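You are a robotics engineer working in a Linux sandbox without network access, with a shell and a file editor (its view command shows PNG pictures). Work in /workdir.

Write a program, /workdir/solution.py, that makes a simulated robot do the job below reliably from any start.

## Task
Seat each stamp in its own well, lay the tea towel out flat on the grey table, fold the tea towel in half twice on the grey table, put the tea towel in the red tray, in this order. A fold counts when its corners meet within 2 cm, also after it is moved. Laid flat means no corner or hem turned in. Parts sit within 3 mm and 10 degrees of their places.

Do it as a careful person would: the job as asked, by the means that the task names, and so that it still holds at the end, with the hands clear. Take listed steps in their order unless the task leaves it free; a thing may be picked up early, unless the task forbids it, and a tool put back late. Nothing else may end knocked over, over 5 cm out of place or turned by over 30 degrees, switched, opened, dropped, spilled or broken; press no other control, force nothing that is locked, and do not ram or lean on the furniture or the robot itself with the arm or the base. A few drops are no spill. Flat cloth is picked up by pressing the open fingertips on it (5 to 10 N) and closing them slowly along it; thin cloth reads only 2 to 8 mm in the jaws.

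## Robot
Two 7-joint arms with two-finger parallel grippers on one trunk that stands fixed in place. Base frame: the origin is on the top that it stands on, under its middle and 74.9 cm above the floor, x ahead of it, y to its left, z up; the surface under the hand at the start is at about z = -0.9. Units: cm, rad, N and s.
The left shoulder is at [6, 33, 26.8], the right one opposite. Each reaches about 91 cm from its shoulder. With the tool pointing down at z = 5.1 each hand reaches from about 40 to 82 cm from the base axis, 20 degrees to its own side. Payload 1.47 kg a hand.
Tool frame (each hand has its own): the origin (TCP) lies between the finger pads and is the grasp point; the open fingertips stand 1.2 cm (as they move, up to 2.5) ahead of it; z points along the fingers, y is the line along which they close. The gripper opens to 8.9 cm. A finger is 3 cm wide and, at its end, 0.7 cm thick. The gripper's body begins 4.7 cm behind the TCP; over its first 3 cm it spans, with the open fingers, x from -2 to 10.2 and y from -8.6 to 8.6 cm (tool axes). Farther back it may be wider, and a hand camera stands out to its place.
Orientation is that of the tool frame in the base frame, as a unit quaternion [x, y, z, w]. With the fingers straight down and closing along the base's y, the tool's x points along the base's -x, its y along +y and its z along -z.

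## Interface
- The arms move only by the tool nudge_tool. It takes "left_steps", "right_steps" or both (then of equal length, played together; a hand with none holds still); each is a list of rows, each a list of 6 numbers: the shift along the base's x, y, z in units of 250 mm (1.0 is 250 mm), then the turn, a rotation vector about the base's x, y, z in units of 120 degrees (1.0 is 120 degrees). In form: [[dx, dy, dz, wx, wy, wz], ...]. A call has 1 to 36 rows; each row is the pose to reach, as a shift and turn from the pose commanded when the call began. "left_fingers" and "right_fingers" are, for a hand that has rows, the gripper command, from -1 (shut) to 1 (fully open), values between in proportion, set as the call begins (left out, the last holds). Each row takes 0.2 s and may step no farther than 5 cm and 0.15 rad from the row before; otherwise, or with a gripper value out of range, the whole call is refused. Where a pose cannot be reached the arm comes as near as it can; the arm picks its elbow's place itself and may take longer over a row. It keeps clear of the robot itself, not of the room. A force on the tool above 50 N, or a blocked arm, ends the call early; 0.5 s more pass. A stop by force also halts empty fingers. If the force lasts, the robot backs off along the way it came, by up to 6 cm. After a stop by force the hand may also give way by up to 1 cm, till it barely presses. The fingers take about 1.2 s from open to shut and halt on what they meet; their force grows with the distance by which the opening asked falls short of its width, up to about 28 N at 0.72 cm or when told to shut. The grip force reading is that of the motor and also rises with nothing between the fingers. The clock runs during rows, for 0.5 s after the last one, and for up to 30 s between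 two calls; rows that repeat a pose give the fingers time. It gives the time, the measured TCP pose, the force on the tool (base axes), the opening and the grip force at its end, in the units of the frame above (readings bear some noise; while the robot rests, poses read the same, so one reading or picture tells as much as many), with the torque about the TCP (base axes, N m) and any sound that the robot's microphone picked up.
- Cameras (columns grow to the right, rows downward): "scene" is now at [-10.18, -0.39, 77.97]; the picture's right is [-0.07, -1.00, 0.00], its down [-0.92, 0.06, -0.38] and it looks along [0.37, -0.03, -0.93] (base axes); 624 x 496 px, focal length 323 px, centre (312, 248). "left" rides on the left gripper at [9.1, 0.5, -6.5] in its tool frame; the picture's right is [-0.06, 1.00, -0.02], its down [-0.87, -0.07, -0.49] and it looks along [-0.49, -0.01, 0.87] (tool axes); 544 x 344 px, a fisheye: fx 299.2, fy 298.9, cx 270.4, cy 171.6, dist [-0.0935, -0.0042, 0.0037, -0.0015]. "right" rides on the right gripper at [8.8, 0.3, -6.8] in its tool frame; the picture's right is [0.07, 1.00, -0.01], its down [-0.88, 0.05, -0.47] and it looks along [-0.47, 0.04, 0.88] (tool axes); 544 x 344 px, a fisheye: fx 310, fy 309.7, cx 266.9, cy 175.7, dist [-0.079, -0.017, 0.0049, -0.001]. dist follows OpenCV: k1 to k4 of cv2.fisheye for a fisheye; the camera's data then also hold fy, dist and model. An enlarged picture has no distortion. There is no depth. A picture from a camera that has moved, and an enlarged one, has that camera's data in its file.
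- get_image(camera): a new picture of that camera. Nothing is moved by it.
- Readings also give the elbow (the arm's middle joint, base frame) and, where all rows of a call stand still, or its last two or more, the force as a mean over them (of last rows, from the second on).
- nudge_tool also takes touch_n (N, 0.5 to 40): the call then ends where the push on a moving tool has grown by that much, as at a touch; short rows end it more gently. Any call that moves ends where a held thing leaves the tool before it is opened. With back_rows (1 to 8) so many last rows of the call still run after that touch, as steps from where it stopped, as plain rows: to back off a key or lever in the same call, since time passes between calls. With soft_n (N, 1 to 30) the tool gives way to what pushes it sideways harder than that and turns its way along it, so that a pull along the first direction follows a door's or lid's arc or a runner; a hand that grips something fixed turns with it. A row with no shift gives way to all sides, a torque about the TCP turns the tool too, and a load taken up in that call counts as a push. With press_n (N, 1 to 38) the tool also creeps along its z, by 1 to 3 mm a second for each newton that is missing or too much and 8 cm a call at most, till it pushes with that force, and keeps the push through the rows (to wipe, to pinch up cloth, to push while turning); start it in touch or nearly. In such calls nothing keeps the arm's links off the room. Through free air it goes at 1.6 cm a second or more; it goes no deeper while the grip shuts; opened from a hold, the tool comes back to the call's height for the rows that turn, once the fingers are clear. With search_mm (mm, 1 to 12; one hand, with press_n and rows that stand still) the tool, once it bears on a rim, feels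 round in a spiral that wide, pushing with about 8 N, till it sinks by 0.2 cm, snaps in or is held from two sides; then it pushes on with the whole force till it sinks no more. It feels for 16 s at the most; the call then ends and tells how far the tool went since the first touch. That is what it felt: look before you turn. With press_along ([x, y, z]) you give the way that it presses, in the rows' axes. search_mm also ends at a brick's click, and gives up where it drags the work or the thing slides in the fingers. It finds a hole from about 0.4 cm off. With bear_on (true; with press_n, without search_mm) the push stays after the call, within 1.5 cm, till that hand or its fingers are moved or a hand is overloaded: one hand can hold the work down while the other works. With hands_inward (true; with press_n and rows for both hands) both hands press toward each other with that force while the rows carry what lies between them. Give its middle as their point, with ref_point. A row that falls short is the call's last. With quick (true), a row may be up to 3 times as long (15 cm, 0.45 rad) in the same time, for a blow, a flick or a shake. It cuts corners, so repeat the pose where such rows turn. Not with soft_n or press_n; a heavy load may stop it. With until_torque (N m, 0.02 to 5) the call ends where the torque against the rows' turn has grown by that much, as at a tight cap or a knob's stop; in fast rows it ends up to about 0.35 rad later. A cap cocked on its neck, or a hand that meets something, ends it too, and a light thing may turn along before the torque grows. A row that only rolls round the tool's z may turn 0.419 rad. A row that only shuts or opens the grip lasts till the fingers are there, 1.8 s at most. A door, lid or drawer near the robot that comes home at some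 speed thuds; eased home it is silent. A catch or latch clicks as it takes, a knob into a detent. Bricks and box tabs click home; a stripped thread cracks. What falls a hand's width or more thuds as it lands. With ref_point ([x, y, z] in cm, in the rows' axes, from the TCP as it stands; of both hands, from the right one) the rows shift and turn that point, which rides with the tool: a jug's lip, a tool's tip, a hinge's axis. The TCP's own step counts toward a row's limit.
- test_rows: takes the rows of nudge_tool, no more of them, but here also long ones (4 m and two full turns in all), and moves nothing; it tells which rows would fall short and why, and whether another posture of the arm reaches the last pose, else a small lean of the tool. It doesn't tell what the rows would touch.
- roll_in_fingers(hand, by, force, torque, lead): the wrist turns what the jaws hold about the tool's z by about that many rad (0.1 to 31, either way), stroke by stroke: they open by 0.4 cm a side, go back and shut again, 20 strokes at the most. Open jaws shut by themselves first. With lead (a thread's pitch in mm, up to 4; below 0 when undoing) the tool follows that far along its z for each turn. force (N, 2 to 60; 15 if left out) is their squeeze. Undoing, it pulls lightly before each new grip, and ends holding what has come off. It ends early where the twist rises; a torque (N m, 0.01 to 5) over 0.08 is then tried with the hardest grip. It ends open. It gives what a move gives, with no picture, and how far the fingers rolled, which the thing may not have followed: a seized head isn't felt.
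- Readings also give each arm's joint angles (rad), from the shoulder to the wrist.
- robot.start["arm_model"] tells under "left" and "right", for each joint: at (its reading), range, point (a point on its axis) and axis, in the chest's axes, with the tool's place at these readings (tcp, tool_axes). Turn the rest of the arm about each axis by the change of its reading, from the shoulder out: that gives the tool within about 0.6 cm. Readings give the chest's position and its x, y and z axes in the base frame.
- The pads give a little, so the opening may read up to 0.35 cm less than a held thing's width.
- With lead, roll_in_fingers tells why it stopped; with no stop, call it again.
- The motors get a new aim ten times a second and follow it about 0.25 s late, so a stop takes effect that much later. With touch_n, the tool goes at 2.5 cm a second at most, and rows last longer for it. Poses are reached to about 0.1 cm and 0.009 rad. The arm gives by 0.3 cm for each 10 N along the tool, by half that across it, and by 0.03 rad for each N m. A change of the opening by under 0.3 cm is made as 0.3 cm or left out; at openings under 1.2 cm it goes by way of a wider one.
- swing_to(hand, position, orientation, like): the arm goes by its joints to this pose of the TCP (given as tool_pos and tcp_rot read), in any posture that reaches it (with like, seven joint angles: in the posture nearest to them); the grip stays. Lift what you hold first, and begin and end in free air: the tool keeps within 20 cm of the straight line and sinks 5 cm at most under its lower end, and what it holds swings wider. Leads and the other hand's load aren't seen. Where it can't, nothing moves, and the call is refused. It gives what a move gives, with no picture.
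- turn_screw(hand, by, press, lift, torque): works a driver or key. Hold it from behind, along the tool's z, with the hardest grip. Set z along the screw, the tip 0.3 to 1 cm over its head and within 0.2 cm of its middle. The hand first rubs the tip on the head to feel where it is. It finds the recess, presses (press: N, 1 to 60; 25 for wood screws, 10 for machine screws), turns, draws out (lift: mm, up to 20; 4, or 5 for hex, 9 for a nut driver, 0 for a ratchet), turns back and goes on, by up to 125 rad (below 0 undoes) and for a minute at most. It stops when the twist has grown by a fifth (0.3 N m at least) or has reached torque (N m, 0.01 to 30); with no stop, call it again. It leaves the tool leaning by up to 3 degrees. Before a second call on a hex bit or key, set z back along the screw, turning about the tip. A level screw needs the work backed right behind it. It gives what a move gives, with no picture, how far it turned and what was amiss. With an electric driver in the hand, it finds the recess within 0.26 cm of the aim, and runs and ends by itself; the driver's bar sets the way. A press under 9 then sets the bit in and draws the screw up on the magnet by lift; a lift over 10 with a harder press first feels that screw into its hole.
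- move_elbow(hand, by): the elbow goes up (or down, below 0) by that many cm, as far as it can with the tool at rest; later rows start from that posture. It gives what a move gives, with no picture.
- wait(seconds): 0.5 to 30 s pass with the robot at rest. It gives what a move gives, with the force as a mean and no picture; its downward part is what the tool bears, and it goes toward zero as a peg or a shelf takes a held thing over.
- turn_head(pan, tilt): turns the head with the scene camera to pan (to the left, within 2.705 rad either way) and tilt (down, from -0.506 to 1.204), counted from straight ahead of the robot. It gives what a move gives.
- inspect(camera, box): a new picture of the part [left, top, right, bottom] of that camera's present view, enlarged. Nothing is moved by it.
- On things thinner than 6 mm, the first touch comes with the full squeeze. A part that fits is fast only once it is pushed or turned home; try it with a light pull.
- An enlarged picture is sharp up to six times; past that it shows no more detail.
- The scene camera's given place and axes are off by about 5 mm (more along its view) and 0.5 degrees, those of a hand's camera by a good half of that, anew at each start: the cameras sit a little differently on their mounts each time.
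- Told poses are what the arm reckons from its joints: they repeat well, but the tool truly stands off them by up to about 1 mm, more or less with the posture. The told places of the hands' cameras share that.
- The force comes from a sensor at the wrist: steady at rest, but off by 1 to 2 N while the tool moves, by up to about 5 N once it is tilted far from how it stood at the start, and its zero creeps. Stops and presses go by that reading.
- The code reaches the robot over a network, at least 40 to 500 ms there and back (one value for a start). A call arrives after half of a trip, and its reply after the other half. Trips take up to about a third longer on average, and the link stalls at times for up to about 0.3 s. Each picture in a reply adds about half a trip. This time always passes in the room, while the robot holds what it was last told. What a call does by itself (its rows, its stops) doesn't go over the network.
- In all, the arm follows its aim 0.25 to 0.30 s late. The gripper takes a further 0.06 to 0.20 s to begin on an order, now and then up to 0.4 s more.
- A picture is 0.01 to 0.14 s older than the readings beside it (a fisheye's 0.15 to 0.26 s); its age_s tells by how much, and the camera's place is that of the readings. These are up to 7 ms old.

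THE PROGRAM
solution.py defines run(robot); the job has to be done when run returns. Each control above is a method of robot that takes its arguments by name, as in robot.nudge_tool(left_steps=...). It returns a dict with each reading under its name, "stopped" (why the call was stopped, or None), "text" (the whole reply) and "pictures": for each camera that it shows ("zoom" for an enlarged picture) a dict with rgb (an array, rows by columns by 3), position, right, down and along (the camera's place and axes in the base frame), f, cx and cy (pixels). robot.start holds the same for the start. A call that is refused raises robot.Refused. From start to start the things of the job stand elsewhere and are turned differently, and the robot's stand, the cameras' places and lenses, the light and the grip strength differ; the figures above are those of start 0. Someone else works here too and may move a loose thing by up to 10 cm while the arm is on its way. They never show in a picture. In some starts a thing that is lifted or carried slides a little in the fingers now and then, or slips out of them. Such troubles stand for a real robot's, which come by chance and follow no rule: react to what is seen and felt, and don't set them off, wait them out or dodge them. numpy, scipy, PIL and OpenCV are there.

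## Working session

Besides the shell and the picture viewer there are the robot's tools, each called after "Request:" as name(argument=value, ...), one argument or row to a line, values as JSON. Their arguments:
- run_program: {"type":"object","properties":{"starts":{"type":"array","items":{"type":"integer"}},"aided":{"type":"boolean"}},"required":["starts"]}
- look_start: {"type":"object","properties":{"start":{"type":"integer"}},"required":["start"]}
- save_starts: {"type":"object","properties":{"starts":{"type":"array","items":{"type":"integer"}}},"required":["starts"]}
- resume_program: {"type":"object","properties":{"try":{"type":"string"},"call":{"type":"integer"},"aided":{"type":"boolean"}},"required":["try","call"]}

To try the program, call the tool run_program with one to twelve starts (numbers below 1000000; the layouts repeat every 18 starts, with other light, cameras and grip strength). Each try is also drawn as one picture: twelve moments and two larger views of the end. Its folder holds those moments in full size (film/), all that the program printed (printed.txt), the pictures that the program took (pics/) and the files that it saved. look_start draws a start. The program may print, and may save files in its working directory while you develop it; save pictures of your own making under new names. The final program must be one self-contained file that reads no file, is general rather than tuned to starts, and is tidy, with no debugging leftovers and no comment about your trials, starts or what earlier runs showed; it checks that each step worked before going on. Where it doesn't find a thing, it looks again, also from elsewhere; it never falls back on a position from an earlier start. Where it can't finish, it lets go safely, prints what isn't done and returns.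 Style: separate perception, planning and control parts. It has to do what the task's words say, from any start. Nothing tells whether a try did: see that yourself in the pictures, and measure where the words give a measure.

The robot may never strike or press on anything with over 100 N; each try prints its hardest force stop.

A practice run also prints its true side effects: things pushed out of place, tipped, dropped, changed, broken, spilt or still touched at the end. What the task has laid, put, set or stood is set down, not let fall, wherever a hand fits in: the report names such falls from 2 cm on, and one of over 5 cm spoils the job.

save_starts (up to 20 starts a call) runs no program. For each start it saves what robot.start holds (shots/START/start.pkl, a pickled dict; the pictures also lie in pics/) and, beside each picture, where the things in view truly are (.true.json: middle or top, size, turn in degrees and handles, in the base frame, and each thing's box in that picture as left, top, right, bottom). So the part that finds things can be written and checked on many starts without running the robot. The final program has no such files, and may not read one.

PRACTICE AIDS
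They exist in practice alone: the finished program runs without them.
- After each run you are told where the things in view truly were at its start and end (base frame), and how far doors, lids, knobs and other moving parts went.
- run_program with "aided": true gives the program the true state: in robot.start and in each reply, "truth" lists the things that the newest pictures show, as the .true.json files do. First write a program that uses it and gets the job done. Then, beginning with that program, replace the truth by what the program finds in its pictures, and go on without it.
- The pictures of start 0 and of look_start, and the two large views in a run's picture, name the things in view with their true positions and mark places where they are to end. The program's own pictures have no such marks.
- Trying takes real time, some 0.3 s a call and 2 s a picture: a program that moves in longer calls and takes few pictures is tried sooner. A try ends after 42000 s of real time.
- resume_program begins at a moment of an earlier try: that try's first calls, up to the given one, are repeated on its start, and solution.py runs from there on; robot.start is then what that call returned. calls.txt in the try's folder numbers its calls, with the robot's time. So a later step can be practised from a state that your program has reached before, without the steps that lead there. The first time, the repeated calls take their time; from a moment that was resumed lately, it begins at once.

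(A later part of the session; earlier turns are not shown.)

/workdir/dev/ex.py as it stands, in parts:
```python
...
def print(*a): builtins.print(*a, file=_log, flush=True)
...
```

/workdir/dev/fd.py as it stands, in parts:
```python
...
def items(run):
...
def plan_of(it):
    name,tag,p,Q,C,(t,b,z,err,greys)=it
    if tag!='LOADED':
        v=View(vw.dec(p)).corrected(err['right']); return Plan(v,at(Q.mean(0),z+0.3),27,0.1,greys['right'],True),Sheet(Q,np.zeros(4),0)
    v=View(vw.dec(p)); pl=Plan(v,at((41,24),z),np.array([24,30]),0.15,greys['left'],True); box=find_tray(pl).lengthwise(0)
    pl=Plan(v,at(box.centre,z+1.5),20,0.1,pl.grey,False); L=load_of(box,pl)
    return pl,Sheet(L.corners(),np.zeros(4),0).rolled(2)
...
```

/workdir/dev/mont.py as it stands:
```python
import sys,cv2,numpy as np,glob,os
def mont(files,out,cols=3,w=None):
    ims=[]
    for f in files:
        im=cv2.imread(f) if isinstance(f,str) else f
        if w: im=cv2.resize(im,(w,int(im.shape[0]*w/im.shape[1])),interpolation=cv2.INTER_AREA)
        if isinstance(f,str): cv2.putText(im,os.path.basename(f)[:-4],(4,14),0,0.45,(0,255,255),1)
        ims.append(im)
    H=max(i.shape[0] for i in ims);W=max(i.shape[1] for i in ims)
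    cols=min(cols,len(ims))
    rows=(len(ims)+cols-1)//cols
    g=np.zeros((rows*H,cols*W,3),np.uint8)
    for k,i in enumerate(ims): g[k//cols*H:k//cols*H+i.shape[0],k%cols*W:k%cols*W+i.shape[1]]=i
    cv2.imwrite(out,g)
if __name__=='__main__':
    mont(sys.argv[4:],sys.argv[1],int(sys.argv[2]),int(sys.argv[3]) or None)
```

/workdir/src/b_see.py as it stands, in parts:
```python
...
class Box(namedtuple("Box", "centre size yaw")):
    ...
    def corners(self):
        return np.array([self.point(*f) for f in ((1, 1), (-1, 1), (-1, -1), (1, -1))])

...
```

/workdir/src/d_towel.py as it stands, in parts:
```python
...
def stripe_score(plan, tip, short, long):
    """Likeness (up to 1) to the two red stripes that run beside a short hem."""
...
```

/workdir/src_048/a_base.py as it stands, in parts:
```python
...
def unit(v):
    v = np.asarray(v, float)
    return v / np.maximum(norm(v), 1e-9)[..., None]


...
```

```bash
cd /workdir; cat src/d_towel.py src/f_plan.py src/g_plan.py
```

```text
# ======================================================================================
# Perception: the towel
# ======================================================================================

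TOWEL_LENGTH, TOWEL_WIDTH = 43.0, 31.0
HEM = 1.6             # from a short edge to the nearer of its two stripes


def towel_mask(plan, allowed, tray, convex):
    """The cream cloth with its coloured print, told from the grey by tint and brightness."""
    walls = tray_mask(plan) | (tray.depth(plan.xy) > -2) & (plan.red > 0.3)
    red_glow = plan.grown(walls, 6) | (tray.depth(plan.xy) > -6)
    allowed = allowed & plan.seen & ~plan.grown(walls, 0.45)
    cream = plan.opened(allowed & (plan.yellow > 0.04) & (plan.yellow < 0.25) & (np.abs(plan.red) < 0.1), 0.4)
    tint = np.hypot(np.where(plan.yellow > 0, plan.yellow, 0.4 * plan.yellow), 0.6 * plan.red)
    marks = (plan.light > 110) & (plan.grown(allowed, -0.5) & (tint > 0.2) | plan.grown(allowed, -1.5) & cream & ~red_glow)
    printed = allowed & printed_area(plan, marks, convex)
    bright = np.log(plan.rgb.mean(-1) + 4)
    table, white = even_patches(plan, allowed & (tint < 0.045), bright, printed)
    bare = plan.closed(allowed & (tint < 0.025) & ~white, plan.cell) & ~plan.grown(cream | printed, 2.5)

    def spread(image):
        small = cv2.resize(image.astype(np.float32), None, fx=plan.cell, fy=plan.cell, interpolation=cv2.INTER_AREA)
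        return cv2.GaussianBlur(small, (0, 0), 5)

    usual = bright[bare].mean() if bare.any() else bright.max()
    ground = cv2.resize((spread(bright * bare) + 1e-4 * usual) / (spread(bare) + 1e-4), bright.shape[::-1])
    score = tint / 0.045 + np.clip((bright - ground - 0.04) / 0.12, -0.3, 0.75) + 0.5 * (white | plan.glare & ~table)
    score[printed & plan.glare] = 2
    fingers = bright < ground - 1.0
    mask = plan.closed(plan.opened(allowed & ~fingers & (score > 1 + 0.45 * red_glow), plan.cell), 0.25)
    return ndi.binary_fill_holes(largest(mask & plan.grown(plan.opened(mask, 0.45), 0.4), printed))


def printed_area(plan, marks, convex):
    """Where the towel must be even if glare hides it: between its figures, and a hem's width beside its stripes."""
    red = marks & (plan.red > 0.25)
    slope = np.gradient(plan.blurred(red, 0.15))
    twice = (slope[0] + 1j * slope[1]) ** 2
    grain = (plan.blurred(twice.real, 0.7) + 1j * plan.blurred(twice.imag, 0.7)) / (plan.blurred(abs(twice), 0.7) + 1e-9)
    stripes = red & (abs(grain) > 0.6) & ~plan.grown(plan.opened(red, 0.5), 0.5)
    stripes &= np.any(plan.parts(plan.grown(stripes, 0.6), 9), 0)
    cloth = marks.copy()
    for by in np.linspace(-HEM, HEM, 9):
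        cells = np.argwhere(stripes) + np.int32(np.rint(by / plan.cell * direction(np.angle(grain[stripes]) / 2)))
        cloth[tuple(np.clip(cells, 0, np.array(cloth.shape) - 1).T)] = True
    cloth &= largest(plan.grown(cloth, 2.5), cloth)
    return hull(cloth) if convex else plan.closed(cloth, 4)


def even_patches(plan, pale, bright, printed):
    """Of the even patches without tint: the table, and those where strong light has bleached the cloth."""
    even = pale & (ndi.gaussian_gradient_magnitude(bright, 0.15 / plan.cell) < 0.1 * plan.cell)
    labels = ndi.label(even)[0]

    def areas(mask):
        return np.bincount(labels.ravel(), mask.ravel())[labels] * plan.cell ** 2

    table = even & (areas(~plan.grown(printed, 3)) > 5)
    return plan.grown(table, 0.3), plan.grown(even & ~table & (areas(bright < np.log(215)) < 0.1 * areas(even)), 0.3)


class Corner(namedtuple("Corner", "tip short long score")):
    """A point of the towel's outline, the ways along its two hems, and how true a corner it is."""

    @property
    def true(self):
        return self.score > 0.75

    @property
    def outward(self):
        return -unit(self.short + self.long)

    @property
    def hand(self):
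        """The hand on whose side it lies once its long hem is the one nearest to the robot."""
        return "left" if cross(self.short, self.long) < 0 else "right"

    def suited_to(self, hand):
        """The same tip, with its hems taken so that it lies on that hand's side."""
        return self if self.hand == hand else Corner(self.tip, self.long, self.short, 0.0)


def stripe_score(plan, tip, short, long):
    """Likeness (up to 1) to the two red stripes that run beside a short hem."""
    depth, along = np.arange(0.4, 4.9, 0.1), np.arange(0.4, 2.5, 0.3)[:, None]
    red = np.clip(plan.sample(plan.red, tip + short * along[..., None] + long * depth[:, None]), 0, 0.6)
    red, best = red - red.mean(), 0.0
    for first in np.arange(1.35, 3.0, 0.1):
        for scale in (0.85, 1.0):
            for slope in (-0.2, -0.1, 0.0, 0.1, 0.2):
                x = (depth - first - slope * (along - 0.8)) / scale
                model = np.exp(-(x / 0.27) ** 2) + np.exp(-((x - 1.17) / 0.27) ** 2)
                best = max(best, (model * red).mean() / model.std() / (red.std() + 0.01))
    return best


def find_corners(plan, outline):
    ahead, behind = np.roll(outline, -30, 0) - outline, np.roll(outline, 30, 0) - outline
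    angle = np.arctan2(cross(ahead, behind), (ahead * behind).sum(1)) % (2 * np.pi)
    angle = ndi.uniform_filter1d(angle, 11, mode="wrap")
    corners = []
    for i in np.flatnonzero((angle == ndi.minimum_filter1d(angle, 41, mode="wrap")) & (angle < 2.35)):
        tip, hems = outline[i], []
        for way in (1, -1):
            points = outline[(i + way * np.arange(11, 42)) % len(outline)]
            middle = points.mean(0)
            along = np.linalg.svd(points - middle)[2][0]
            hems.append((middle, along * np.sign(along @ (middle - tip))))
        sharp = meeting(*hems, tip)
        tip = sharp if norm(sharp - tip) < 2 else tip
        either = [Corner(tip, a, b, stripe_score(plan, tip, a, b)) for (_, a), (_, b) in (hems, hems[::-1])]
        corners.append(max(either, key=lambda c: c.score))
    return corners


def seen_again(corner, plan, outline):
    """The corner as a closer picture shows it, or None if the towel is no longer there."""
    near = [seen for seen in find_corners(plan, outline)
            if norm(seen.tip - corner.tip) < 3.5 and seen.outward @ corner.outward > 0.6]
    if near:
        seen = max(near, key=lambda seen: seen.score - 0.1 * norm(seen.tip - corner.tip))
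        return seen.suited_to(corner.hand)._replace(score=corner.score)
    nearest = outline[norm(outline - corner.tip).argmin()]
    return corner._replace(tip=nearest) if norm(nearest - corner.tip) < 2.5 else None


class Sheet(namedtuple("Sheet", "corners gaps dent")):
    """The towel lying flat or folded.

    corners are where its straightened edges meet: far left, near left, near right, far right.
    gaps tell how far the cloth stays short of each, dent how far an edge stays behind its line.
    """

    def point(self, ahead, left):
        """The point at those fractions (-1 to 1) of the way from the middle to the edges."""
        weights = [(1 + ahead * a) * (1 + left * b) / 4 for a, b in ((1, 1), (-1, 1), (-1, -1), (1, -1))]
        return weights @ self.corners

    @property
    def sides(self):
        """The lengths of the left, near, right and far edge."""
        return norm(self.corners - np.roll(self.corners, -1, 0))

    @property
    def yaw(self):
        """The heading at right angles to the far edge."""
        return heading(self.corners[0] - self.corners[3]) - np.pi / 2

    def rolled(self, quarters):
        """The same sheet, with another edge counted as the far one."""
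        return Sheet(np.roll(self.corners, quarters, 0), np.roll(self.gaps, quarters), self.dent)

    def inside(self, corner, by=2.2):
        """The point so far inside both edges at that corner."""
        here = self.corners[corner]
        return here + (by + 0.5 * self.gaps[corner]) * unit(self.corners[[corner - 1, corner - 3]] - here).sum(0)

    @property
    def lacking(self):
        """By how much each edge is shorter than that of the flat towel."""
        return np.tile((TOWEL_WIDTH, TOWEL_LENGTH), 2) - self.sides

    @property
    def size(self):
        return self.sides.reshape(2, 2).mean(0)

    @property
    def skew(self):
        """By how much the diagonal from the far left corner is the longer one."""
        return norm(self.corners[0] - self.corners[2]) - norm(self.corners[1] - self.corners[3])


def fit_sheet(outline):
    corners = Box.around(outline).corners()
    for _ in range(2):
        marks = [norm(outline - corner).argmin() for corner in corners]
        lines, dent = [], 0.0
        for first, last in zip(marks, np.roll(marks, -1)):
            points = outline[(first + np.int32(np.linspace(0.1, 0.9, 100) * ((last - first) % len(outline)))) % len(outline)]
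            along, middle = cv2.fitLine(points.astype(np.float32), cv2.DIST_HUBER, 0.3, 0.01, 0.001).reshape(2, 2)
            lines.append((middle, along))
            dent = max(dent, cross(along * np.sign(along @ (points[-1] - points[0])), points - middle).max())
        corners = np.array([meeting(lines[i - 1], lines[i], corners[i]) for i in range(4)])
    return Sheet(corners, norm(outline - corners[:, None]).min(1), dent)


def print_row_shows(plan, sheet):
    """Whether the row of figures beside the near long hem is in view all along; a hem that is turned back hides it."""
    row = np.linspace(sheet.inside(1, 4.3), sheet.inside(2, 4.3), 300)
    return plan.sample(np.hypot(plan.yellow - 0.12, plan.red) > 0.2, row).reshape(3, -1).mean(1).min() > 0.1


def stripes_show(plan, sheet):
    """Whether the top layer's stripes run beside the near edge at the near left corner."""
    short, long = unit(sheet.corners[[2, 0]] - sheet.corners[1])
    return max(stripe_score(plan, sheet.corners[1] + 1.5 * short + behind * long, short, long) for behind in (-0.3, 0.8)) > 0.7


def corner_near(outline, expected, normals):
    """The corner between the edges that face those two ways, or None if there is none near expected."""
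    places = (outline - expected) @ normals.T
    corner = max(places[norm(places) < 4.5], key=np.sum, default=np.zeros(2)).copy()
    for axis in (0, 1, 0, 1):
        edge = (np.abs(places[:, 1 - axis] - corner[1 - axis] + 1.5) < 0.8) & (np.abs(places[:, axis] - corner[axis]) < 2.2)
        if edge.sum() < 4:
            return None
        corner[axis] = np.percentile(places[edge, axis], 60)
    return expected + corner @ normals if norm(corner) < 4 else None


def meeting(one, other, otherwise):
    """Where two lines, each a point and a direction, cross if they do so clearly."""
    (p, u), (q, v) = one, other
    return p + u * cross(q - p, v) / cross(u, v) if abs(cross(u, v)) > 0.3 else otherwise


# ======================================================================================
# Planning
# ======================================================================================

CAMERA = np.array([9.0, 0.0, -6.7])       # about where a hand's camera sits in its tool frame
GRASP_HEIGHT = TIP + 0.55                 # of the TCP over a stamp's face


def viewpoint(hand, target, distance, slant, yaw=0.0, lean=(0.0, 0.0)):
    """The pose from which the hand's camera sees the target, slant rad off the fingers' direction."""
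    sight = CAMERA + distance * np.array([-np.sin(slant), 0.0, np.cos(slant)])
    position = target - tool_axes(yaw, lean) @ sight
    for _ in range(6):
        position = (position + target - tool_axes(yaw, lean + reach_lean(hand, position)) @ sight) / 2
    return Pose(position, yaw, lean)


def free_spot(plan, free, near, enough=6.0):
    """A point with free table all around it, close to near."""
    room = ndi.distance_transform_edt(np.pad(free, 1))[1:-1, 1:-1] * plan.cell
    room = np.minimum(room, enough) - 0.1 * norm(plan.xy - near)
    return plan.xy[np.unravel_index(room.argmax(), room.shape)]


def spare_place(plan, on_table, near):
    """Free ground for a stamp, with room to its right for a hand that lies on its side."""
    grey = plan.closed(plan.seen & (np.abs(plan.yellow + 0.04) < 0.08) & (np.abs(plan.red) < 0.08), 0.3)
    inside = plan.grown(on_table, -5)
    beside = sum(plan.sample(inside & bare_wood(plan), plan.xy - (0, by)) for by in (4, 8, 12))
    return free_spot(plan, inside & grey & (beside == 0), near, 4.5)


class Hold(namedtuple("Hold", "hand offset axes")):
    """The tool's position and axes as seen from the face of the stamp that it holds."""

    def pose(self, face, rise=0.0):
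        """The tool's pose that has the stamp at face, or so much above it."""
        return exact_pose(self.hand, face.centre + face.axes @ (self.offset + rise * UP), face.axes @ self.axes)

    def face(self, position, axes, scale):
        """Where the stamp is while the tool stands so."""
        own = axes @ self.axes.T
        return Face(position - own @ self.offset, *yaw_and_lean(own * (1, -1, -1)), scale, 0.0)


def plan_hold(hand, shape, stamp, goal):
    """A hold that turns the wrist least and leaves the arm room at both ends, and which like yaw counts."""
    turn = wrap(goal.yaw - stamp.yaw, shape.period)
    yaw = turn - np.clip(turn, -1.9, 1.9)
    needs = []
    for face, own in ((goal, yaw), (stamp, yaw - turn)):
        wanted = reach_lean(hand, at(face.centre[:2] - 24 * face.lean, 9.0))
        needs.append(np.clip(wanted @ direction(own), -0.25, 0.25))
    lean = direction(yaw) * max(needs, key=abs)
    hold = Hold(hand, GRASP_HEIGHT * UP, goal.axes.T @ tool_axes(yaw, goal.lean + lean))
    return hold, stamp._replace(yaw=goal.yaw - turn)


def low_detour(start, goal, knobs):
    """The turning point of a short way that takes a stamp past all knobs, or None."""
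    ticks = np.arange(-12, 12.1, 1.0)
    turns = (start + goal) / 2 + np.stack(np.meshgrid(ticks, ticks), -1).reshape(-1, 2)
    turns = turns[turns[:, 0] >= min(start[0], goal[0])]
    shares = np.linspace(0, 1, 30)[:, None, None]
    ways = np.concatenate([start + (turns - start) * shares, goal + (turns - goal) * shares])
    room = np.min([np.full(len(turns), 4.4)] + [norm(ways - knob).min(0) for knob in knobs], 0)
    best = np.argmax(room - 0.02 * (norm(turns - start) + norm(turns - goal)))
    return turns[best] if room[best] > 3.6 else None


def knobs_around(shape, stamps):
    return [face.centre[:2] for other, face in stamps.items() if other is not shape]


def awkwardness(shape, stamps, wells, holder):
    """Ranks the stamps: first a toppled one, then those that can be carried low, and near wells before far ones."""
    if shape not in stamps:
        return -1, 0.0
    if shape not in wells:
        return 2, norm(stamps[shape].centre - holder.centre)
    hemmed_in = low_detour(stamps[shape].centre[:2], wells[shape].centre[:2], knobs_around(shape, stamps)) is None
    ahead, aside = (wells[shape].centre - holder.centre) @ holder.axes[:, :2]
    return int(hemmed_in), ahead + 0.3 * abs(aside)


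def loose_end(outline, tip):
    """A point of the outline where the towel can be taken, be it a corner or not."""
    inward = unit(outline[norm(outline - tip) < 6].mean(0) - tip)
    return Corner(tip, turned(inward, 0.7), turned(inward, -0.7), 0.0)


def first_corner(outline, corners, tried):
    """A free corner within easy reach and away from the place that was tried last, or else the heap's nearest end."""
    def worth(corner):
        return min(corner.score, 0.88) + 0.003 * norm(corner.tip - tried) - norm(reach_lean(corner.hand, at(corner.tip, 0)))

    return max((corner for corner in corners if corner.true), key=worth,
               default=loose_end(outline, outline[outline[:, 0].argmin()]))


def far_end(outline, corners, toward, hand, held):
    """The corner diagonally across from the one in the hand, or else the end that lies farthest in that direction."""
    tips = [corner.tip for corner in corners if corner.true and corner.hand == hand
            and norm(corner.tip - held) > 25 and unit(corner.tip - held) @ corner.outward > 0.6]
    return loose_end(outline, max(tips or outline, key=lambda tip: (min(norm(tip - held), 22), tip @ toward)))


def partner(corners, hand, held):
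    """The tip of the fanned-out towel that shares its long hem with the corner in the hand, or None."""
    fitting = [corner for corner in (corner.suited_to(OTHER[hand]) for corner in corners)
               if 20 < norm(held - corner.tip) < TOWEL_LENGTH and unit(held - corner.tip) @ corner.long > 0.6]
    best = max(fitting, key=lambda corner: (corner.true, -corner.tip[0]), default=None)
    return best and best._replace(score=1.0)


def corner_grip(corner):
    """Where to pinch and with what yaw: at a true corner the fingers close along the long hem."""
    if not corner.true:
        return corner.tip - 3.3 * corner.outward, heading(-corner.outward)
    inward = turned(corner.long, SIDE[corner.hand] * np.pi / 2)
    return corner.tip + 3.1 * corner.long + 1.7 * inward, heading(inward)


def hem_strokes(sheet):
    """For each hem that is not straight yet: the corners for the left and the right hand, and how far to pull."""
    hems = ((1, 0), (1, 2), (3, 2), (0, 3))
    return [(*hems[i], 0.5 + sheet.lacking[i] / 2) for i in np.argsort(sheet.lacking) if sheet.lacking[i] > 1.0]


def squaring_strokes(sheet):
    """The pull along the shorter diagonal, if the towel lies askew."""
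    diagonal = (1, 3) if sheet.skew > 0 else (0, 2)
    return [(*diagonal, 0.4 + 0.32 * abs(sheet.skew))] if abs(sheet.skew) > 0.9 else []


def lies_flat(sheet):
    """Its edges are straight and in proportion, and the cloth fills all four corners."""
    scale = sheet.size[1] / TOWEL_LENGTH
    misfit = np.abs(sheet.sides - scale * np.tile((TOWEL_WIDTH, TOWEL_LENGTH), 2)).max()
    return 0.93 < scale < 1.1 and misfit < 1.8 and sheet.gaps.max() < 1.3 and sheet.dent < 1.5


class Scoop(namedtuple("Scoop", "lean lip splay")):
    """How the fingers take a hem at the table's edge.

    The hand leans outward, so that its far finger reaches under the hem, and lip cm of cloth come to
    stand between the pads. Hands that are close together stand back to back and splay apart.
    """

    @property
    def opening(self):
        return (self.lip + 2.5) / np.cos(self.lean)

    def axes(self, hand, ahead, lean):
        """The fingers close along the heading ahead; leant, the far one reaches lower."""
        inward = ahead - SIDE[hand] * np.pi / 2
        return leaning(-lean * direction(ahead)) @ tool_axes(inward + np.pi * (self.splay > 0), self.splay * direction(inward))

    def pose(self, hand, tips, ahead, lean=0.0, opening=0.0):
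        axes = self.axes(hand, ahead, lean)
        return exact_pose(hand, tips - tip_ahead(opening) * axes[:, 2], axes)

    def within_reach(self, tips, ahead):
        """The same scoop, leaning no more than the arms' length allows at those points."""
        for lean in np.linspace(self.lean, 0.3, 25):
            if all(arm_stretch(hand, tips[hand], self.axes(hand, ahead, lean)[:, 2]) < LONGEST_STRETCH for hand in tips):
                break
        return self._replace(lean=lean)

    def astride(self, hand, hem, ahead):
        """The pose with the near fingertip on the cloth behind that point of the hem."""
        half = self.opening / 2
        to_middle = at((half * np.cos(self.lean) - self.lip) * direction(ahead), -half * np.sin(self.lean))
        return self.pose(hand, hem + to_middle, ahead, self.lean, self.opening)

    def folding_arc(self, hand, start, goal, ahead):
        """The way of the held hem over the fold. It comes down at a slant, so that it never draws the fold too far."""
        poses = []
        for angle in np.linspace(0, np.pi, 13)[1:]:
            left = (1 + np.cos(angle)) / 2
            tips = goal + left * (start - goal) + min(0.36 * np.sin(angle), 0.9 * left) * norm(goal - start) * UP
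            poses.append(self.pose(hand, tips, ahead, self.lean * max(0.0, 1 - angle)))
        return poses

    def way(self, hand, origin, ahead, stops, opening=0.0):
        """Poses for stops that each tell how far ahead of origin, how far above it, and the lean."""
        return [self.pose(hand, origin + at(forward * direction(ahead), up), ahead, lean, opening) for forward, up, lean in stops]


class Stage(namedtuple("Stage", "size slack height presses scoop")):
    """How the towel lies at the table's edge when flat, folded once or folded twice.

    size is its depth and breadth, slack by how much a poor fold may enlarge them, and height that of
    its top layer. presses tell where the hands slide it, in fractions of the half extents.
    """

    def facing(self, sheet, ahead=0.6):
        """The sheet with the edge that is to be taken as its far one, or None if it is out of shape."""
        def fits(one):
            excess = one.sides - np.tile(self.size, 2)
            return (excess > -2.5).all() and (excess < np.tile(self.slack, 2)).all() and one.gaps.max() < 2.6

        return max(filter(fits, map(sheet.rolled, range(4))), key=lambda one: np.cos(one.yaw - ahead), default=None)


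FLAT = Stage((TOWEL_WIDTH, TOWEL_LENGTH), (3, 3), 0.3, {"left": (0.85, 0.76), "right": (0.85, -0.76)}, Scoop(0.45, 2.2, 0.0))
HALVED = Stage((TOWEL_LENGTH, TOWEL_WIDTH / 2), (2.6, 1.5), 0.6, {"left": (0.78, 0), "right": (-0.78, 0)}, Scoop(0.48, 2.4, 0.12))
QUARTERED = Stage((TOWEL_LENGTH / 2, TOWEL_WIDTH / 2), (1.9, 2.4), 1.1, {"left": (0.1, 0)}, Scoop(0.52, 3.7, 0.12))

PEELING = ((-1, 5, 0.35), (-4, 11, 0.3), (-9, 16, 0.25), (-14, 20, 0.2), (-16, 25, 0.2))
LAYING = ((-18, 25, 0.3), (-18, 21, 0.3), (-16, 18, 0.3), (-10, 14, 0.3), (-5, 9, 0.3), (-1.5, 4, 0.25), (0, 1.6, 0.25))
OFF_THE_FOLD = ((-1.6, 0.7, 0.15), (-4.5, 1.1, 0.25), (-4.5, 5.0, 0.15))
OFF_THE_LOAD = ((1.6, 1.1, -0.2), (5.8, 1.2, -0.2), (5.8, 5.4, -0.2))
```

```bash
cd /workdir; cat src/b_see.py
```

```text
# ======================================================================================
# Perception: cameras
# ======================================================================================

GLARE = 249


class View:
    """A picture with its camera, a pinhole or a fisheye."""

    def __init__(self, picture):
        self.rgb = np.asarray(picture["rgb"])
        self.position = np.array(picture["position"], float)
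        self.axes = np.array([picture["right"], picture["down"], picture["along"]], float)
        self.focal = np.array([picture["f"], picture.get("fy", picture["f"])], float)
        self.centre = np.array([picture["cx"], picture["cy"]], float)
        self.dist = picture["dist"] if picture.get("model") == "fisheye" else None

    def corrected(self, error):
        """The same picture from a camera shifted and turned by error, in its own axes."""
        view = copy(self)
        view.position = self.position + error[:3] @ self.axes
        view.axes = Rotation.from_rotvec(error[3:]).as_matrix() @ self.axes
        return view

    def project(self, points):
        q = (np.asarray(points, float) - self.position) @ self.axes.T
        if self.dist is None:
            return q[..., :2] / np.maximum(q[..., 2:], 1e-3) * self.focal + self.centre
        angle = np.arctan2(norm(q[..., :2]), q[..., 2])
        bent = angle * (1 + sum(k * np.minimum(angle, 1.2) ** (2 * i + 2) for i, k in enumerate(self.dist)))
        return unit(q[..., :2]) * bent[..., None] * self.focal + self.centre

    def shows(self, points, margin=2):
        pixels = self.project(points)
        return ((pixels > margin) & (pixels < np.array(self.rgb.shape[1::-1]) - 1 - margin)).all(-1)

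    def slide(self, points, z):
        """Where the lines of sight through the points meet the height z."""
        sight = np.asarray(points, float) - self.position
        return self.position + sight * (z - self.position[2]) / sight[..., 2:]


class Cameras:
    """Takes enlarged pictures of places given in the base frame."""

    def __init__(self, arms):
        self.arms = arms
        self.whole = {}
        self.errors = {}      # how each camera is off on its mount, once that is measured
        self.greys = {}       # the table's colour as each camera sees it
        for name in ("scene",) + HANDS:
            view = self.whole[name] = View(arms.call("get_image", camera=name)["pictures"][name])
            if name in HANDS:
                view.position = (view.position - arms.position(name)) @ arms.axes(name)
                view.axes = view.axes @ arms.axes(name)

    def look(self, name, centre, reach):
        """A picture of all within reach (one figure, or one each for x and y) of centre."""
        self.arms.call("wait", seconds=0.5)       # pictures lag, so the arm must have settled
        points = centre + at(direction(np.linspace(0, 2 * np.pi, 17)) * reach, 0.0)
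        if name in HANDS:
            points = (points - self.arms.position(name)) @ self.arms.axes(name)
        whole = self.whole[name]
        pixels, size = whole.project(points), np.array(whole.rgb.shape[1::-1])
        low = np.clip(pixels.min(0), 0, size - 40)
        high = np.clip(pixels.max(0), low + 40, size)
        box = [int(v) for v in (*low, *high)]
        view = View(self.arms.call("inspect", camera=name, box=box)["pictures"]["zoom"])
        return view.corrected(self.errors.get(name, np.zeros(6)))

    def plan(self, name, centre, reach, cell):
        """The same as a plan. Wide views renew the table's colour, close ones rely on it."""
        plan = Plan(self.look(name, centre, reach), centre, reach, cell, self.greys.get(name), cell > 0.06)
        self.greys.setdefault(name, plan.grey)
        return plan


class Plan:
    """A picture laid onto a level plane: rows run along x, columns along y.

    yellow and red are colour ratios counted from the table's grey, so that shade and the
    camera's cast drop out. Where there is glare, a channel is at the top of its range and gives no tint.
    """

    def __init__(self, view, centre, reach, cell, grey=None, renew=True):
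        self.view, self.cell, self.z = view, cell, centre[2]
        self.low, high = centre[:2] - reach, centre[:2] + reach
        ticks = [np.arange(self.low[i], high[i], cell) for i in (0, 1)]
        self.xy = np.stack(np.meshgrid(*ticks, indexing="ij"), -1)
        points = at(self.xy, self.z)
        pixels = view.project(points).astype(np.float32)
        smooth = cv2.GaussianBlur(view.rgb.astype(np.float32), (0, 0), 0.6)
        self.rgb = cv2.remap(smooth, pixels[..., 0], pixels[..., 1], cv2.INTER_LINEAR)
        self.light = self.rgb.max(-1)
        self.shown = view.shows(points)
        self.seen = self.shown & (self.light > 45)
        self.glare = self.light > GLARE
        log = np.log(self.rgb + 4.0)
        self.grey = self._commonest_grey(*chroma(log), grey) if renew or grey is None else grey
        log -= (self.grey[1] / 2, -self.grey[1] / 2, -self.grey[0])
        self.yellow, self.red = chroma(np.where(self.rgb > GLARE, log.max(-1, keepdims=True), log))

    def _commonest_grey(self, yellow, red, expected):
        pale = self.seen & (np.abs(yellow) < 0.6) & (np.abs(red) < 0.45) & ~self.glare
        if expected is not None:
            pale &= (np.abs(yellow - expected[0]) < 0.022) & (np.abs(red - expected[1]) < 0.15)
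        if pale.sum() < 200:
            return expected or (0.0, 0.0)
        counts, edges = np.histogram(yellow[pale], 240, (-0.6, 0.6))
        peak = edges[ndi.gaussian_filter1d(counts.astype(float), 1).argmax()] + 0.0025
        near = pale & (np.abs(yellow - peak) < 0.015)
        return np.median(yellow[near]), np.median(red[near])

    def sample(self, image, points):
        index = (np.asarray(points)[..., :2] - self.low) / self.cell
        values = ndi.map_coordinates(image.astype(np.float32), index.reshape(-1, 2).T, order=1)
        return values.reshape(index.shape[:-1])

    def grown(self, mask, by):
        """The mask widened by that many cm, or narrowed if below 0."""
        if by < 0:
            return ~self.grown(~mask, -by)
        away = cv2.distanceTransform((~mask).astype(np.uint8), cv2.DIST_L2, 5)
        return away <= max(1.0, by / self.cell)

    def opened(self, mask, by):
        return self.grown(self.grown(mask, -by), by)

    def closed(self, mask, by):
        return self.grown(self.grown(mask, by), -by)

    def area(self, mask):
        return mask.sum() * self.cell ** 2

    def outline(self, mask, spacing=0.1):
        """The anticlockwise outline of the mask's largest part."""
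        contours = cv2.findContours(mask.astype(np.uint8), cv2.RETR_EXTERNAL, cv2.CHAIN_APPROX_NONE)[0]
        line = max(contours, key=cv2.contourArea)[:, 0, ::-1] * self.cell + self.low
        line = ndi.gaussian_filter1d(line, 1.0, axis=0, mode="wrap")
        return resampled(line if cross(line, np.roll(line, -1, 0)).sum() > 0 else line[::-1], spacing)

    def parts(self, mask, least, most=np.inf):
        """The mask's connected parts whose area lies between these bounds."""
        labels = ndi.label(mask)[0]
        areas = np.bincount(labels.ravel()) * self.cell ** 2
        return [labels == i for i in range(1, len(areas)) if least < areas[i] < most]

    def blurred(self, image, by):
        return cv2.GaussianBlur(image.astype(np.float32), (0, 0), by / self.cell)


def chroma(log):
    return (log[..., 0] + log[..., 1]) / 2 - log[..., 2], log[..., 0] - log[..., 1]


def resampled(loop, spacing):
    loop = np.vstack([loop, loop[:1]])
    along = np.r_[0, np.cumsum(norm(np.diff(loop, axis=0)))]
    ticks = np.arange(0, along[-1], spacing)
    return np.c_[np.interp(ticks, along, loop[:, 0]), np.interp(ticks, along, loop[:, 1])]


def largest(mask, weight=None):
    labels, count = ndi.label(mask)
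    if count == 0:
        return mask
    return labels == 1 + np.argmax(ndi.sum(mask if weight is None else weight, labels, range(1, count + 1)))


def hull(mask):
    if not mask.any():
        return mask
    corners = cv2.convexHull(np.argwhere(mask)[:, ::-1].astype(np.int32))
    return cv2.fillConvexPoly(np.zeros(mask.shape, np.uint8), corners, 1) > 0


class Box(namedtuple("Box", "centre size yaw")):
    """A level rectangle; size[0] is its extent along yaw."""

    @classmethod
    def around(cls, points):
        """The least one around the points, with its yaw within 45 degrees of x."""
        centre, size, degrees = cv2.minAreaRect(np.asarray(points, np.float32))
        swapped = round(degrees / 90) % 2
        return cls(np.array(centre), np.array(size[::-1] if swapped else size),
                   np.radians(degrees - 90 * round(degrees / 90)))

    def point(self, ahead, left):
        """The point at those fractions (-1 to 1) of the half extents."""
        return self.centre + turned(self.size / 2 * (ahead, left), self.yaw)

    def lengthwise(self, about):
        """The same rectangle, with its yaw along its long side and as near as can be to about."""
        yaw = self.yaw + (np.pi / 2 if self.size[1] > self.size[0] else 0.0)
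        return Box(self.centre, np.sort(self.size)[::-1], about + wrap(yaw - about, np.pi))

    def corners(self):
        return np.array([self.point(*f) for f in ((1, 1), (-1, 1), (-1, -1), (1, -1))])

    def depth(self, points):
        """How far the points lie inside."""
        return (self.size / 2 - np.abs(turned(np.asarray(points)[..., :2] - self.centre, -self.yaw))).min(-1)

    def edge(self, ahead):
        """The far (1) or near (-1) edge, with the inside as its positive side."""
        return Line(self.point(ahead, 0), -ahead * direction(self.yaw))


# ======================================================================================
# Perception: table and tray
# ======================================================================================

TABLE_DEPTH = 79.0
EDGE_ROUNDING = 0.35      # the table's edge lies so far beyond its level top
TRAY_HEIGHT, TRAY_FLOOR = 2.9, 0.4


def bare_table(plan):
    grey = plan.seen & (np.abs(plan.yellow) < 0.03) & (np.abs(plan.red) < 0.04)
    return largest(plan.opened(plan.closed(grey, plan.cell), 0.6))


def find_table(plan):
    """The table's top, from its far edge and its ends."""
    bare = bare_table(plan)
    rim = plan.xy[bare & (np.cumsum(bare[::-1], 0)[::-1] == 1)]
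    yaws = np.arange(-0.3, 0.3, 0.002)
    depths = direction(yaws) @ rim.T
    middles = np.median(depths, 1)
    best = np.exp(-((depths - middles[:, None]) / 0.4) ** 2).sum(1).argmax()
    right, left = np.percentile(turned(plan.xy[bare], -yaws[best])[:, 1], (0.1, 99.9))
    centre = turned((middles[best] - TABLE_DEPTH / 2, (left + right) / 2), yaws[best])
    return Box(centre, np.array([TABLE_DEPTH, left - right]), yaws[best])


def with_edge_of(table, seen):
    """The table, moved so that its far edge lies where a closer picture shows it."""
    if np.abs(table.edge(1).distance(seen.corners()[[0, 3]])).max() > 3:
        return table
    aside = turned(table.centre - seen.centre, -seen.yaw)[1]
    return Box(seen.centre + turned((EDGE_ROUNDING, aside), seen.yaw), table.size, seen.yaw)


def tray_mask(plan):
    broad = plan.opened(plan.red > 0.45, 3.0)
    return plan.grown(broad, 1.6) & (plan.red > 0.3)


def find_tray(plan):
    """The outline of the tray, empty or loaded, or None: where both its floor and its rim can be."""
    for red in (largest(tray_mask(plan)), hull(largest(plan.red > 0.4))):
        red &= plan.sample(red, plan.view.slide(at(plan.xy, plan.z + TRAY_HEIGHT), plan.z)) > 0.5
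        box = Box.around(plan.xy[red]) if plan.area(red) > 450 else None
        if box and 19.5 < box.size.min() < 28 and 25 < box.size.max() < 34:
            return box
    return None


def load_of(tray, plan):
    """The outline of what lies in the tray, or None."""
    pale = largest(plan.opened(plan.closed((tray.depth(plan.xy) > 0) & plan.seen & (plan.red < 0.3), 0.4), 1.5))
    return Box.around(plan.xy[pale]).lengthwise(tray.yaw) if plan.area(pale) > 50 else None
```

```bash
cd /workdir; cat dev/t44.py; python3 dev/t44.py 048 | cut -c1-900; cat dev/t40.py; cat dev/lib.py
```

```text
import sys,re,glob
for r in sys.argv[1:]:
    for f in sorted(glob.glob(f'runs/{int(r):03d}_*/log.txt')):
        ev=[]
        for l in open(f):
            m=re.match(r'\[(\d+) t=\d+\] (SETBACK (.*?) (\[.*\])|FLAT|FOLD1|FOLD2|LOADED|STAMPS DONE)',l)
            if not m: continue
            if m[3]:
                if re.search('set_down|_pick|_seat|_carry',m[4]): continue
                ev.append('!'+re.sub(r'stopped in row \d+ ','',m[3]).replace('the ','')[:28])
            else: ev.append({'FLAT':'F','FOLD1':'1','FOLD2':'2','LOADED':'L','STAMPS DONE':''}[m[2]])
        if any(e.startswith('!') for e in ev): print(f[5:-8],' '.join(ev))
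048_start1021  F 1 !towel's corners do not meet !towel did not open !towel did not open !towel did not open
048_start1035  !towel is not in sight !towel is not in sight !towel is not in sight !towel is not in sight
048_start1049  F !towel's corners do not meet !this is not a long hem !a corner has only now come f !hands would meet !hands would meet
048_start1056  !towel did not open !towel did not open !this is not a long hem !a corner has only now come f
048_start1059  !corner has moved !corner has moved !corner has moved !corner has moved
from fd import *
for run in sys.argv[1:]:
    for it in items(run):
        if it[1]=='FLAT': continue
        pl,sh=plan_of(it); C=it[4]
        ok,e=(print_row_shows(pl,sh),max(norm(C[0]-C[3]),norm(C[1]-C[2]))) if it[1]=='FOLD1' else (stripes_show(pl,sh),norm(C-C[:,None]).max())
        if not ok or e>2: print(it[0],it[1],ok,round(e,1))
import sys,glob,pickle,re
sys.path.insert(0,'/workdir/dev')
from mont import mont
for _f in sorted(glob.glob('/workdir/src/*.py')): exec(compile(open(_f).read(),_f,'exec'))
np.set_printoptions(precision=2,suppress=True,linewidth=200)
S7=[0,1,2,3,4,6,7,9,11,13,14,15]
def d7(s):
    D=pickle.load(open(f'/workdir/runs/007_start{s}/data.pkl','rb')); T={}
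    for t in D['truth']: T.setdefault(t['name'],t)
    return D['views'],T
NAMES=dict(star='yellow star stamp',triangle='green triangle stamp',round='red round stamp',square='blue square stamp',hexagon='teal hexagon stamp',heart='pink heart stamp')
```

```bash
cd /workdir; sed -n 95,329p src/a_base.py
```

```text
def azimuth(hand, p):
    return heading(np.asarray(p[:2]) - SHOULDER[hand])


def reach_lean(hand, p):
    """The lean that keeps the arm off its own base when near, and off its full length when far."""
    out = p[..., :2] - SHOULDER[hand]
    nearest = np.interp(p[..., 2], (5, 17), (24, 30))
    farthest = 7.6 + np.sqrt(62.5 ** 2 - np.minimum(p[..., 2] - 2, 58) ** 2)
    return unit(out) * (norm(out) - np.clip(norm(out), nearest, farthest))[..., None] / 24


def arm_stretch(hand, tips, along):
    """How far the wrist is from the shoulder while the fingers point along that axis."""
    back = at(SHOULDER[hand], 26.8) - tips + (24.7 + TIP) * along
    return np.hypot(back @ along, norm(np.cross(back, along)) - 7.6)


class Line(namedtuple("Line", "point normal")):
    """A line on the table, with the side that counts as positive."""

    def distance(self, points):
        return (np.asarray(points)[..., :2] - self.point) @ self.normal

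    def foot(self, point, distance=0.0):
        """The nearest point that lies at that distance from the line."""
        return point + (distance - self.distance(point)) * self.normal

    def x_at(self, y):
        return self.point[0] - (y - self.point[1]) * self.normal[1] / self.normal[0]


# ======================================================================================
# Control
# ======================================================================================

Pose = namedtuple("Pose", "position yaw lean", defaults=(None, (0.0, 0.0)))


def exact_pose(hand, position, axes):
    """The pose that gives the tool just these axes, whatever lean its reach would add."""
    yaw, lean = yaw_and_lean(axes)
    return Pose(position, yaw, lean - reach_lean(hand, position))


class Linkage:
    """One arm's joints, to foresee where its elbow goes."""

    def __init__(self, model, chest):
        self.model = {key: np.array(model[key], float) for key in ("at", "point", "axis", "tcp", "tool_axes")}
        self.chest = np.array(chest, float)

    def _pose(self, joints):
        """The tool's position and axes, the Jacobian (m and rad) and the elbow."""
        model, turn, origin, points, axes = self.model, np.eye(3), self.chest, [], []
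        turns = Rotation.from_rotvec(model["axis"] * (joints - model["at"])[:, None]).as_matrix()
        for point, axis, own in zip(model["point"], model["axis"], turns):
            points.append(origin + turn @ point)
            axes.append(turn @ axis)
            origin, turn = origin + turn @ (point - own @ point), turn @ own
        tcp = origin + turn @ model["tcp"]
        jacobian = np.c_[np.cross(axes, tcp - np.array(points)) / 100, axes].T
        return tcp, turn @ model["tool_axes"].T, jacobian, points[3]

    def follow(self, joints, rows, free=1.0):
        """The joints and the elbow at each row, as the free joints make the least moves."""
        postures, elbows = [], []
        for position, axes in rows:
            for share in (0.5, 1.0, 1.0):
                tcp, now, jacobian, elbow = self._pose(joints)
                jacobian = jacobian * free
                error = np.r_[(position - tcp) / 100, Rotation.from_matrix(axes @ now.T).as_rotvec()]
                move = jacobian.T @ np.linalg.solve(jacobian @ jacobian.T + 1e-4 * np.eye(6), error)
                joints = joints + share * move / max(1.0, norm(move) / 0.6)
            postures.append(joints)
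            elbows.append(elbow)
        return np.array(postures), np.array(elbows)

    def swivelled(self, joints, row, twist):
        """The posture for the same pose of the tool in which the third joint reads twist."""
        q = joints
        guess = np.array([q[0] + q[2] - twist, q[1] * np.cos(q[2]), twist, q[3], 0.0, q[5], q[6] + q[4] * np.cos(q[5])])
        return self.follow(guess, [row] * 3, np.arange(7) != 2)[0][-1]


class Arms:
    """Moves the hands through lists of poses and keeps the newest readings."""

    def __init__(self, robot):
        self.robot = robot
        self.readings = robot.start
        self.linkages = {hand: Linkage(robot.start["arm_model"][hand], robot.start["chest position"])
                         for hand in HANDS}
        self.wall = None      # the line behind the robot that the elbows keep clear of
        self.gripping = set()

    def call(self, name, **arguments):
        try:
            reply = getattr(self.robot, name)(**arguments)
        except self.robot.Refused as refusal:
            raise Setback(str(refusal)) from refusal
        if "left_tool_pos" in reply:
            self.readings = reply
        return reply

    def position(self, hand):
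        return np.array(self.readings[hand + "_tool_pos"], float)

    def axes(self, hand):
        return Rotation.from_quat(self.readings[hand + "_tcp_rot"]).as_matrix()

    def yaw(self, hand):
        return yaw_and_lean(self.axes(hand))[0]

    def joints(self, hand):
        return np.array(self.readings[hand + "_joint angles"], float)

    def opening(self, hand):
        return self.readings[hand + "_grip_width"]

    def squeeze(self, hand):
        return self.readings[hand + "_grasp_force"]

    def force(self, hand):
        return np.array(self.readings[hand + "_wrist_force"], float)

    def span(self):
        return norm(self.position("left") - self.position("right"))

    def _state(self, hand):
        """Position, lean and yaw in one vector; the yaw counts the turns of the wrist."""
        p = self.position(hand)
        yaw, lean = yaw_and_lean(self.axes(hand))
        wound = azimuth(hand, p) + SIDE[hand] * self.joints(hand)[6]
        return np.r_[p, lean - reach_lean(hand, p), wound + wrap(yaw - wound)]

    def _rows(self, routes, step):
        """Cut routes into short rows; the hands pass their poses at the same time."""
        rows = {hand: [self._state(hand)] for hand in routes}
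        for poses in zip(*routes.values()):
            legs, effort, shares = {}, np.full(40, 1e-6), np.linspace(0, 1, 41)
            for hand, pose in zip(routes, poses):
                last, ahead = rows[hand][-1], azimuth(hand, pose.position)
                yaw = last[5] if pose.yaw is None else ahead + wrap(pose.yaw - ahead)
                legs[hand] = np.r_[pose.position, pose.lean, yaw] - last
                fine = last + np.outer(shares, legs[hand])
                fine[:, 3:5] += reach_lean(hand, fine)
                steps = np.diff(fine, axis=0)
                effort = np.max([effort, norm(steps[:, :3]) / step, norm(steps[:, 3:]) / 0.13], 0)
            effort = np.r_[0, np.cumsum(effort)]
            shares = np.interp(np.linspace(0, effort[-1], 2 + int(effort[-1]))[1:], effort, shares)
            for hand, leg in legs.items():
                rows[hand] += list(rows[hand][-1] + np.outer(shares, leg))
        return {hand: [(r[:3], tool_axes(r[5], r[3:5] + reach_lean(hand, r))) for r in rows[hand]] for hand in rows}

    def _mind_elbow(self, hand, rows):
        """Change the arm's posture first if it has drifted or would bring the elbow near the wall."""
        linkage, joints = self.linkages[hand], self.joints(hand)
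        enough = min(ELBOW_RADIUS + 3, self.wall.distance(self.readings[hand + "_elbow"]) - 0.7)

        def room(start):
            postures, elbows = linkage.follow(start, rows[1:])
            if postures[:, 3].max() > max(ELBOW_LIMIT, joints[3] + 0.01):
                return 0.0
            return min(self.wall.distance(elbows).min(), ELBOW_RADIUS + 3)

        present = room(joints)
        drifted = abs(joints[2]) > 0.7 and hand not in self.gripping and self.position(hand)[2] > 10
        if present >= enough and not drifted:
            return
        postures = [linkage.swivelled(joints, rows[0], twist) for twist in (0.0, -0.5, 0.5)]
        rooms = [room(posture) for posture in postures]
        if max(rooms + [present]) < min(enough, ELBOW_RADIUS + 1.5):
            raise Setback(f"the {hand} elbow has no room")
        if max(rooms) >= present + (0.0 if drifted else 0.5):
            self.call("swing_to", hand=hand, position=self.position(hand).tolist(),
                      orientation=list(self.readings[hand + "_tcp_rot"]), like=postures[np.argmax(rooms)].tolist())

    def _mind_hands(self, rows):
        """Refuse rows that bring the two hands together."""
        left, right = (np.array([p + HAND_BALLS[:, :3] @ axes.T
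                                 for p, axes in rows.get(hand, [(self.position(hand), self.axes(hand))])])
                       for hand in HANDS)
        gaps = (norm(left[:, :, None] - right[:, None]) - HAND_BALLS[:, 3:] - HAND_BALLS[:, 3]).min((1, 2))
        if gaps.min() < min(1.5, gaps[0] - 0.2):
            raise Setback("the hands would meet")

    def move(self, routes, step=4.5, opening=None, **options):
        """Take each hand through its pose or poses. Tells whether a touch ended the move."""
        routes = {hand: [r] if isinstance(r, Pose) else r for hand, r in routes.items()}
        rows = self._rows(routes, step)
        self._mind_hands(rows)
        for hand in rows if self.wall else ():
            self._mind_elbow(hand, rows[hand])
        while any(len(r) > 1 for r in rows.values()):
            steps = {hand: np.array([np.r_[(p - r[0][0]) / 25,
                                           Rotation.from_matrix(m @ r[0][1].T).as_rotvec() / np.radians(120)]
                                     for p, m in r[1:37]]) for hand, r in rows.items()}
            count = min(np.argmax(np.r_[norm(s[:, 3:]) > 0.98, True]) for s in steps.values())
            stopped = self._nudge({hand: s[:count] for hand, s in steps.items()}, opening, options)
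            if not stopped:
                rows = {hand: r[count:] for hand, r in rows.items()}
            elif "left the tool" in stopped and not self.gripping & set(routes):
                return self.move(routes, step, opening, **options)
            elif "touch_n" in options and "left the tool" not in stopped and "blocked" not in stopped:
                return True
            else:
                raise Setback(stopped)
        return False

    def go(self, hand, position, yaw=None, lean=(0.0, 0.0), **options):
        return self.move({hand: Pose(position, yaw, lean)}, **options)

    def shifted(self, hand, offset):
        """The hand's present pose, moved by an offset."""
        state = self._state(hand)
        return Pose(state[:3] + offset, None, state[3:5])

    def shift(self, hands, offset, **options):
        return self.move({hand: self.shifted(hand, offset) for hand in hands}, **options)

    def stay(self, hands, opening=None, rows=1, **options):
        """Keep the hands where they are, while the fingers move or the tools press."""
        self._nudge({hand: np.zeros((rows, 6)) for hand in hands}, opening, options)

    def _nudge(self, steps, opening, options):
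        arguments = {hand + "_steps": s.tolist() for hand, s in steps.items()}
        if opening is not None:
            command = float(np.clip(2 * opening / FULL_OPENING - 1, -1, 1))
            arguments.update({hand + "_fingers": command for hand in steps})
            self.gripping = self.gripping | set(steps) if opening == 0 else self.gripping - set(steps)
        return self.call("nudge_tool", **arguments, **options)["stopped"]
```

```bash
cd /workdir; cat dev/fd.py; cat dev/t38.py; ls runs | sed 's/_.*//' | uniq -c | tail -22 | tr '\n' ' '; df -h . | tail -1
```

```text
"""fd.py RUNs: collects the views after each fold and in the tray -> out/fd_RUN.pkl"""
import sys; sys.path.insert(0,'dev')
from lib import *
import vw,re,os
def items(run):
    f=f'out/fd_{run}.pkl'
    if os.path.exists(f): return pickle.load(open(f,'rb'))
    out=[]
    for D in vw.dirs(run):
        if not os.path.exists(D+'/state.pkl'): continue
        st=pickle.load(open(D+'/state.pkl','rb')); V=vw.load(D); s=D.split('start')[1]
        for l in open(D+'/log.txt'):
            m=re.match(r'\[(\d+) t=\d+\] (\w+)',l)
            if not m: continue
            n,tag=int(m[1]),m[2]
            if tag=='SHEET': Q=np.array(eval(l.split('SHEET ')[1].split(' sides')[0])); qn=n
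            C=np.array(eval(l.split(' C ')[1].split(' yaw')[0])) if ' C ' in l else None
            if tag in('FLAT','FOLD1','FOLD2'): out.append((f'{run}:{s}:{qn}',tag,[p for p in V if p['n']==qn][0],Q,C,st))
            if tag=='LOADED':
                v=[p for p in V if p['n']>n and p['cam']=='left']
                if v: out.append((f'{run}:{s}:{v[0]["n"]}',tag,v[0],None,C,st))
    pickle.dump(out,open(f,'wb')); return out
def plan_of(it):
    name,tag,p,Q,C,(t,b,z,err,greys)=it
    if tag!='LOADED':
        v=View(vw.dec(p)).corrected(err['right']); return Plan(v,at(Q.mean(0),z+0.3),27,0.1,greys['right'],True),Sheet(Q,np.zeros(4),0)
    v=View(vw.dec(p)); pl=Plan(v,at((41,24),z),np.array([24,30]),0.15,greys['left'],True); box=find_tray(pl).lengthwise(0)
    pl=Plan(v,at(box.centre,z+1.5),20,0.1,pl.grey,False); L=load_of(box,pl)
    return pl,Sheet(L.corners(),np.zeros(4),0).rolled(2)
def rect(plan,sheet,depth=24):
    o=sheet.corners[1]; u=unit(sheet.corners[2]-o); w=turned(u,np.pi/2); B=sheet.sides[1]
    P=o+np.arange(depth,-2,-0.1)[:,None,None]*w+np.arange(-2,(19 if B<30 else 46),0.1)[None,:,None]*u
    return np.dstack([plan.sample(plan.rgb[...,i],P) for i in (2,1,0)]).astype(np.uint8).copy()
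if __name__=='__main__':
    ims=[]
    for run in sys.argv[2:]:
        for it in items(run):
            if it[1] in sys.argv[1].split(','):
                pl,sh=plan_of(it); im=rect(pl,sh,17 if it[1]=='FOLD1' else 24); C=it[4]
                e='' if C is None else ('%.1f'%(max(norm(C[0]-C[3]),norm(C[1]-C[2])) if it[1]=='FOLD1' else norm(C-C[:,None]).max()))
                cv2.putText(im,f'{it[0]} {it[1][0]} {e}',(3,12),0,0.45,(255,0,255),1); ims.append(im)
    mont(ims,'out/m.png',4 if sys.argv[1]=='FOLD1' else 8)
"""fold geometry: depth after each fold, feet distance from true near corner, slack"""
import sys,re,numpy as np
sys.path.insert(0,'dev')
from vw import dirs
for run in sys.argv[2:]:
  for D in dirs(run):
    st=0;s=re.findall(r'start(\d+)',D)[0];pend=None
    for l in open(D+'/log.txt'):
        tag=l.split('] ')[1].split()[0] if '] ' in l else ''
        if tag=='FLAT': st=0
        if tag=='SCOOP': S=eval(l.split(tag)[1]); st+=1; before=sides
        if tag=='FEET': F=eval(l.split(tag)[1])
        if tag in('placed','released') and ' C ' in l:
            C=np.array(eval(l.split(' C ')[1].split(' yaw')[0])); z=float(l.split(' z ')[1])
            if tag=='placed': P=C
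            else: R=C; pend=st
        if tag=='SHEET':
            sides=np.array(l.split('sides [')[1].split(']')[0].split(),float); Q=np.array(eval(l.split('SHEET ')[1].split(' sides')[0]))
            if pend==int(sys.argv[1]):
                fold=[Q[0,0],Q[3,0]]
                slack=[(S[i][1][0]-fold[i])-(fold[i]-F[i][1][0]) for i in (0,1)]
                top=np.argsort(-P[:,2])[:2]; bot=np.argsort(P[:,2])[:2]
                print(run,s,'before',before[[0,2]].round(1),'after',sides[[0,2]].round(1),'slack',np.round(slack,1),'tip z',np.round([F[i][1][2]-z for i in (0,1)],1),'lip z',(P[top,2]-z).round(1),'rel',(R[top,0]-P[top,0]).round(1),(R[top,2]-z).round(1))
            pend=None
      8 022      12 023      10 024      10 025       1 026       1 027       1 028       1 029       1 030      12 031       1 032       1 033       1 034       1 035       1 036      12 037      12 038      12 039      12 040      12 041      12 042      12 048 /dev/vda        252G   12G   70G  15% /
```

```bash
cd /workdir; cat > dev/t49.py <<'E'
"""stripes at the four corners of the flat towel"""
from fd import *
def sc(plan,sheet,c,behind):
    short,long=unit(sheet.corners[[c^1,3-c]]-sheet.corners[c])
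    return stripe_score(plan,sheet.corners[c]+1.5*short+behind*long,short,long)
R=[]
for run in sys.argv[1:]:
    for it in items(run):
        if it[1]!='FLAT': continue
        pl,sh=plan_of(it)
        s=[max(sc(pl,sh,c,b) for b in (-0.3,0.8)) for c in range(4)]; s0=[sc(pl,sh,c,0) for c in range(4)]
        R.append((min(s),min(s0),it[0],np.round(s,2),sh.sides))
for r in sorted(R,key=lambda r:r[0])[:12]: print('%.2f %.2f'%r[:2],*r[2:])
print(len(R))
E
cd /workdir; time PYTHONPATH=dev python3 dev/t49.py 031 037 038 039 040 041 048
```

```text
Traceback (most recent call last):
  File "/workdir/dev/t49.py", line 2, in <module>
    from fd import *
  File "/workdir/dev/fd.py", line 3, in <module>
    from lib import *
  File "/workdir/dev/lib.py", line 3, in <module>
    from mont import mont
  File "/workdir/dev/mont.py", line 1, in <module>
    import sys,cv2,numpy as np,glob,os
ModuleNotFoundError: No module named 'cv2'

real	0m0.041s
user	0m0.039s
sys	0m0.000s
```

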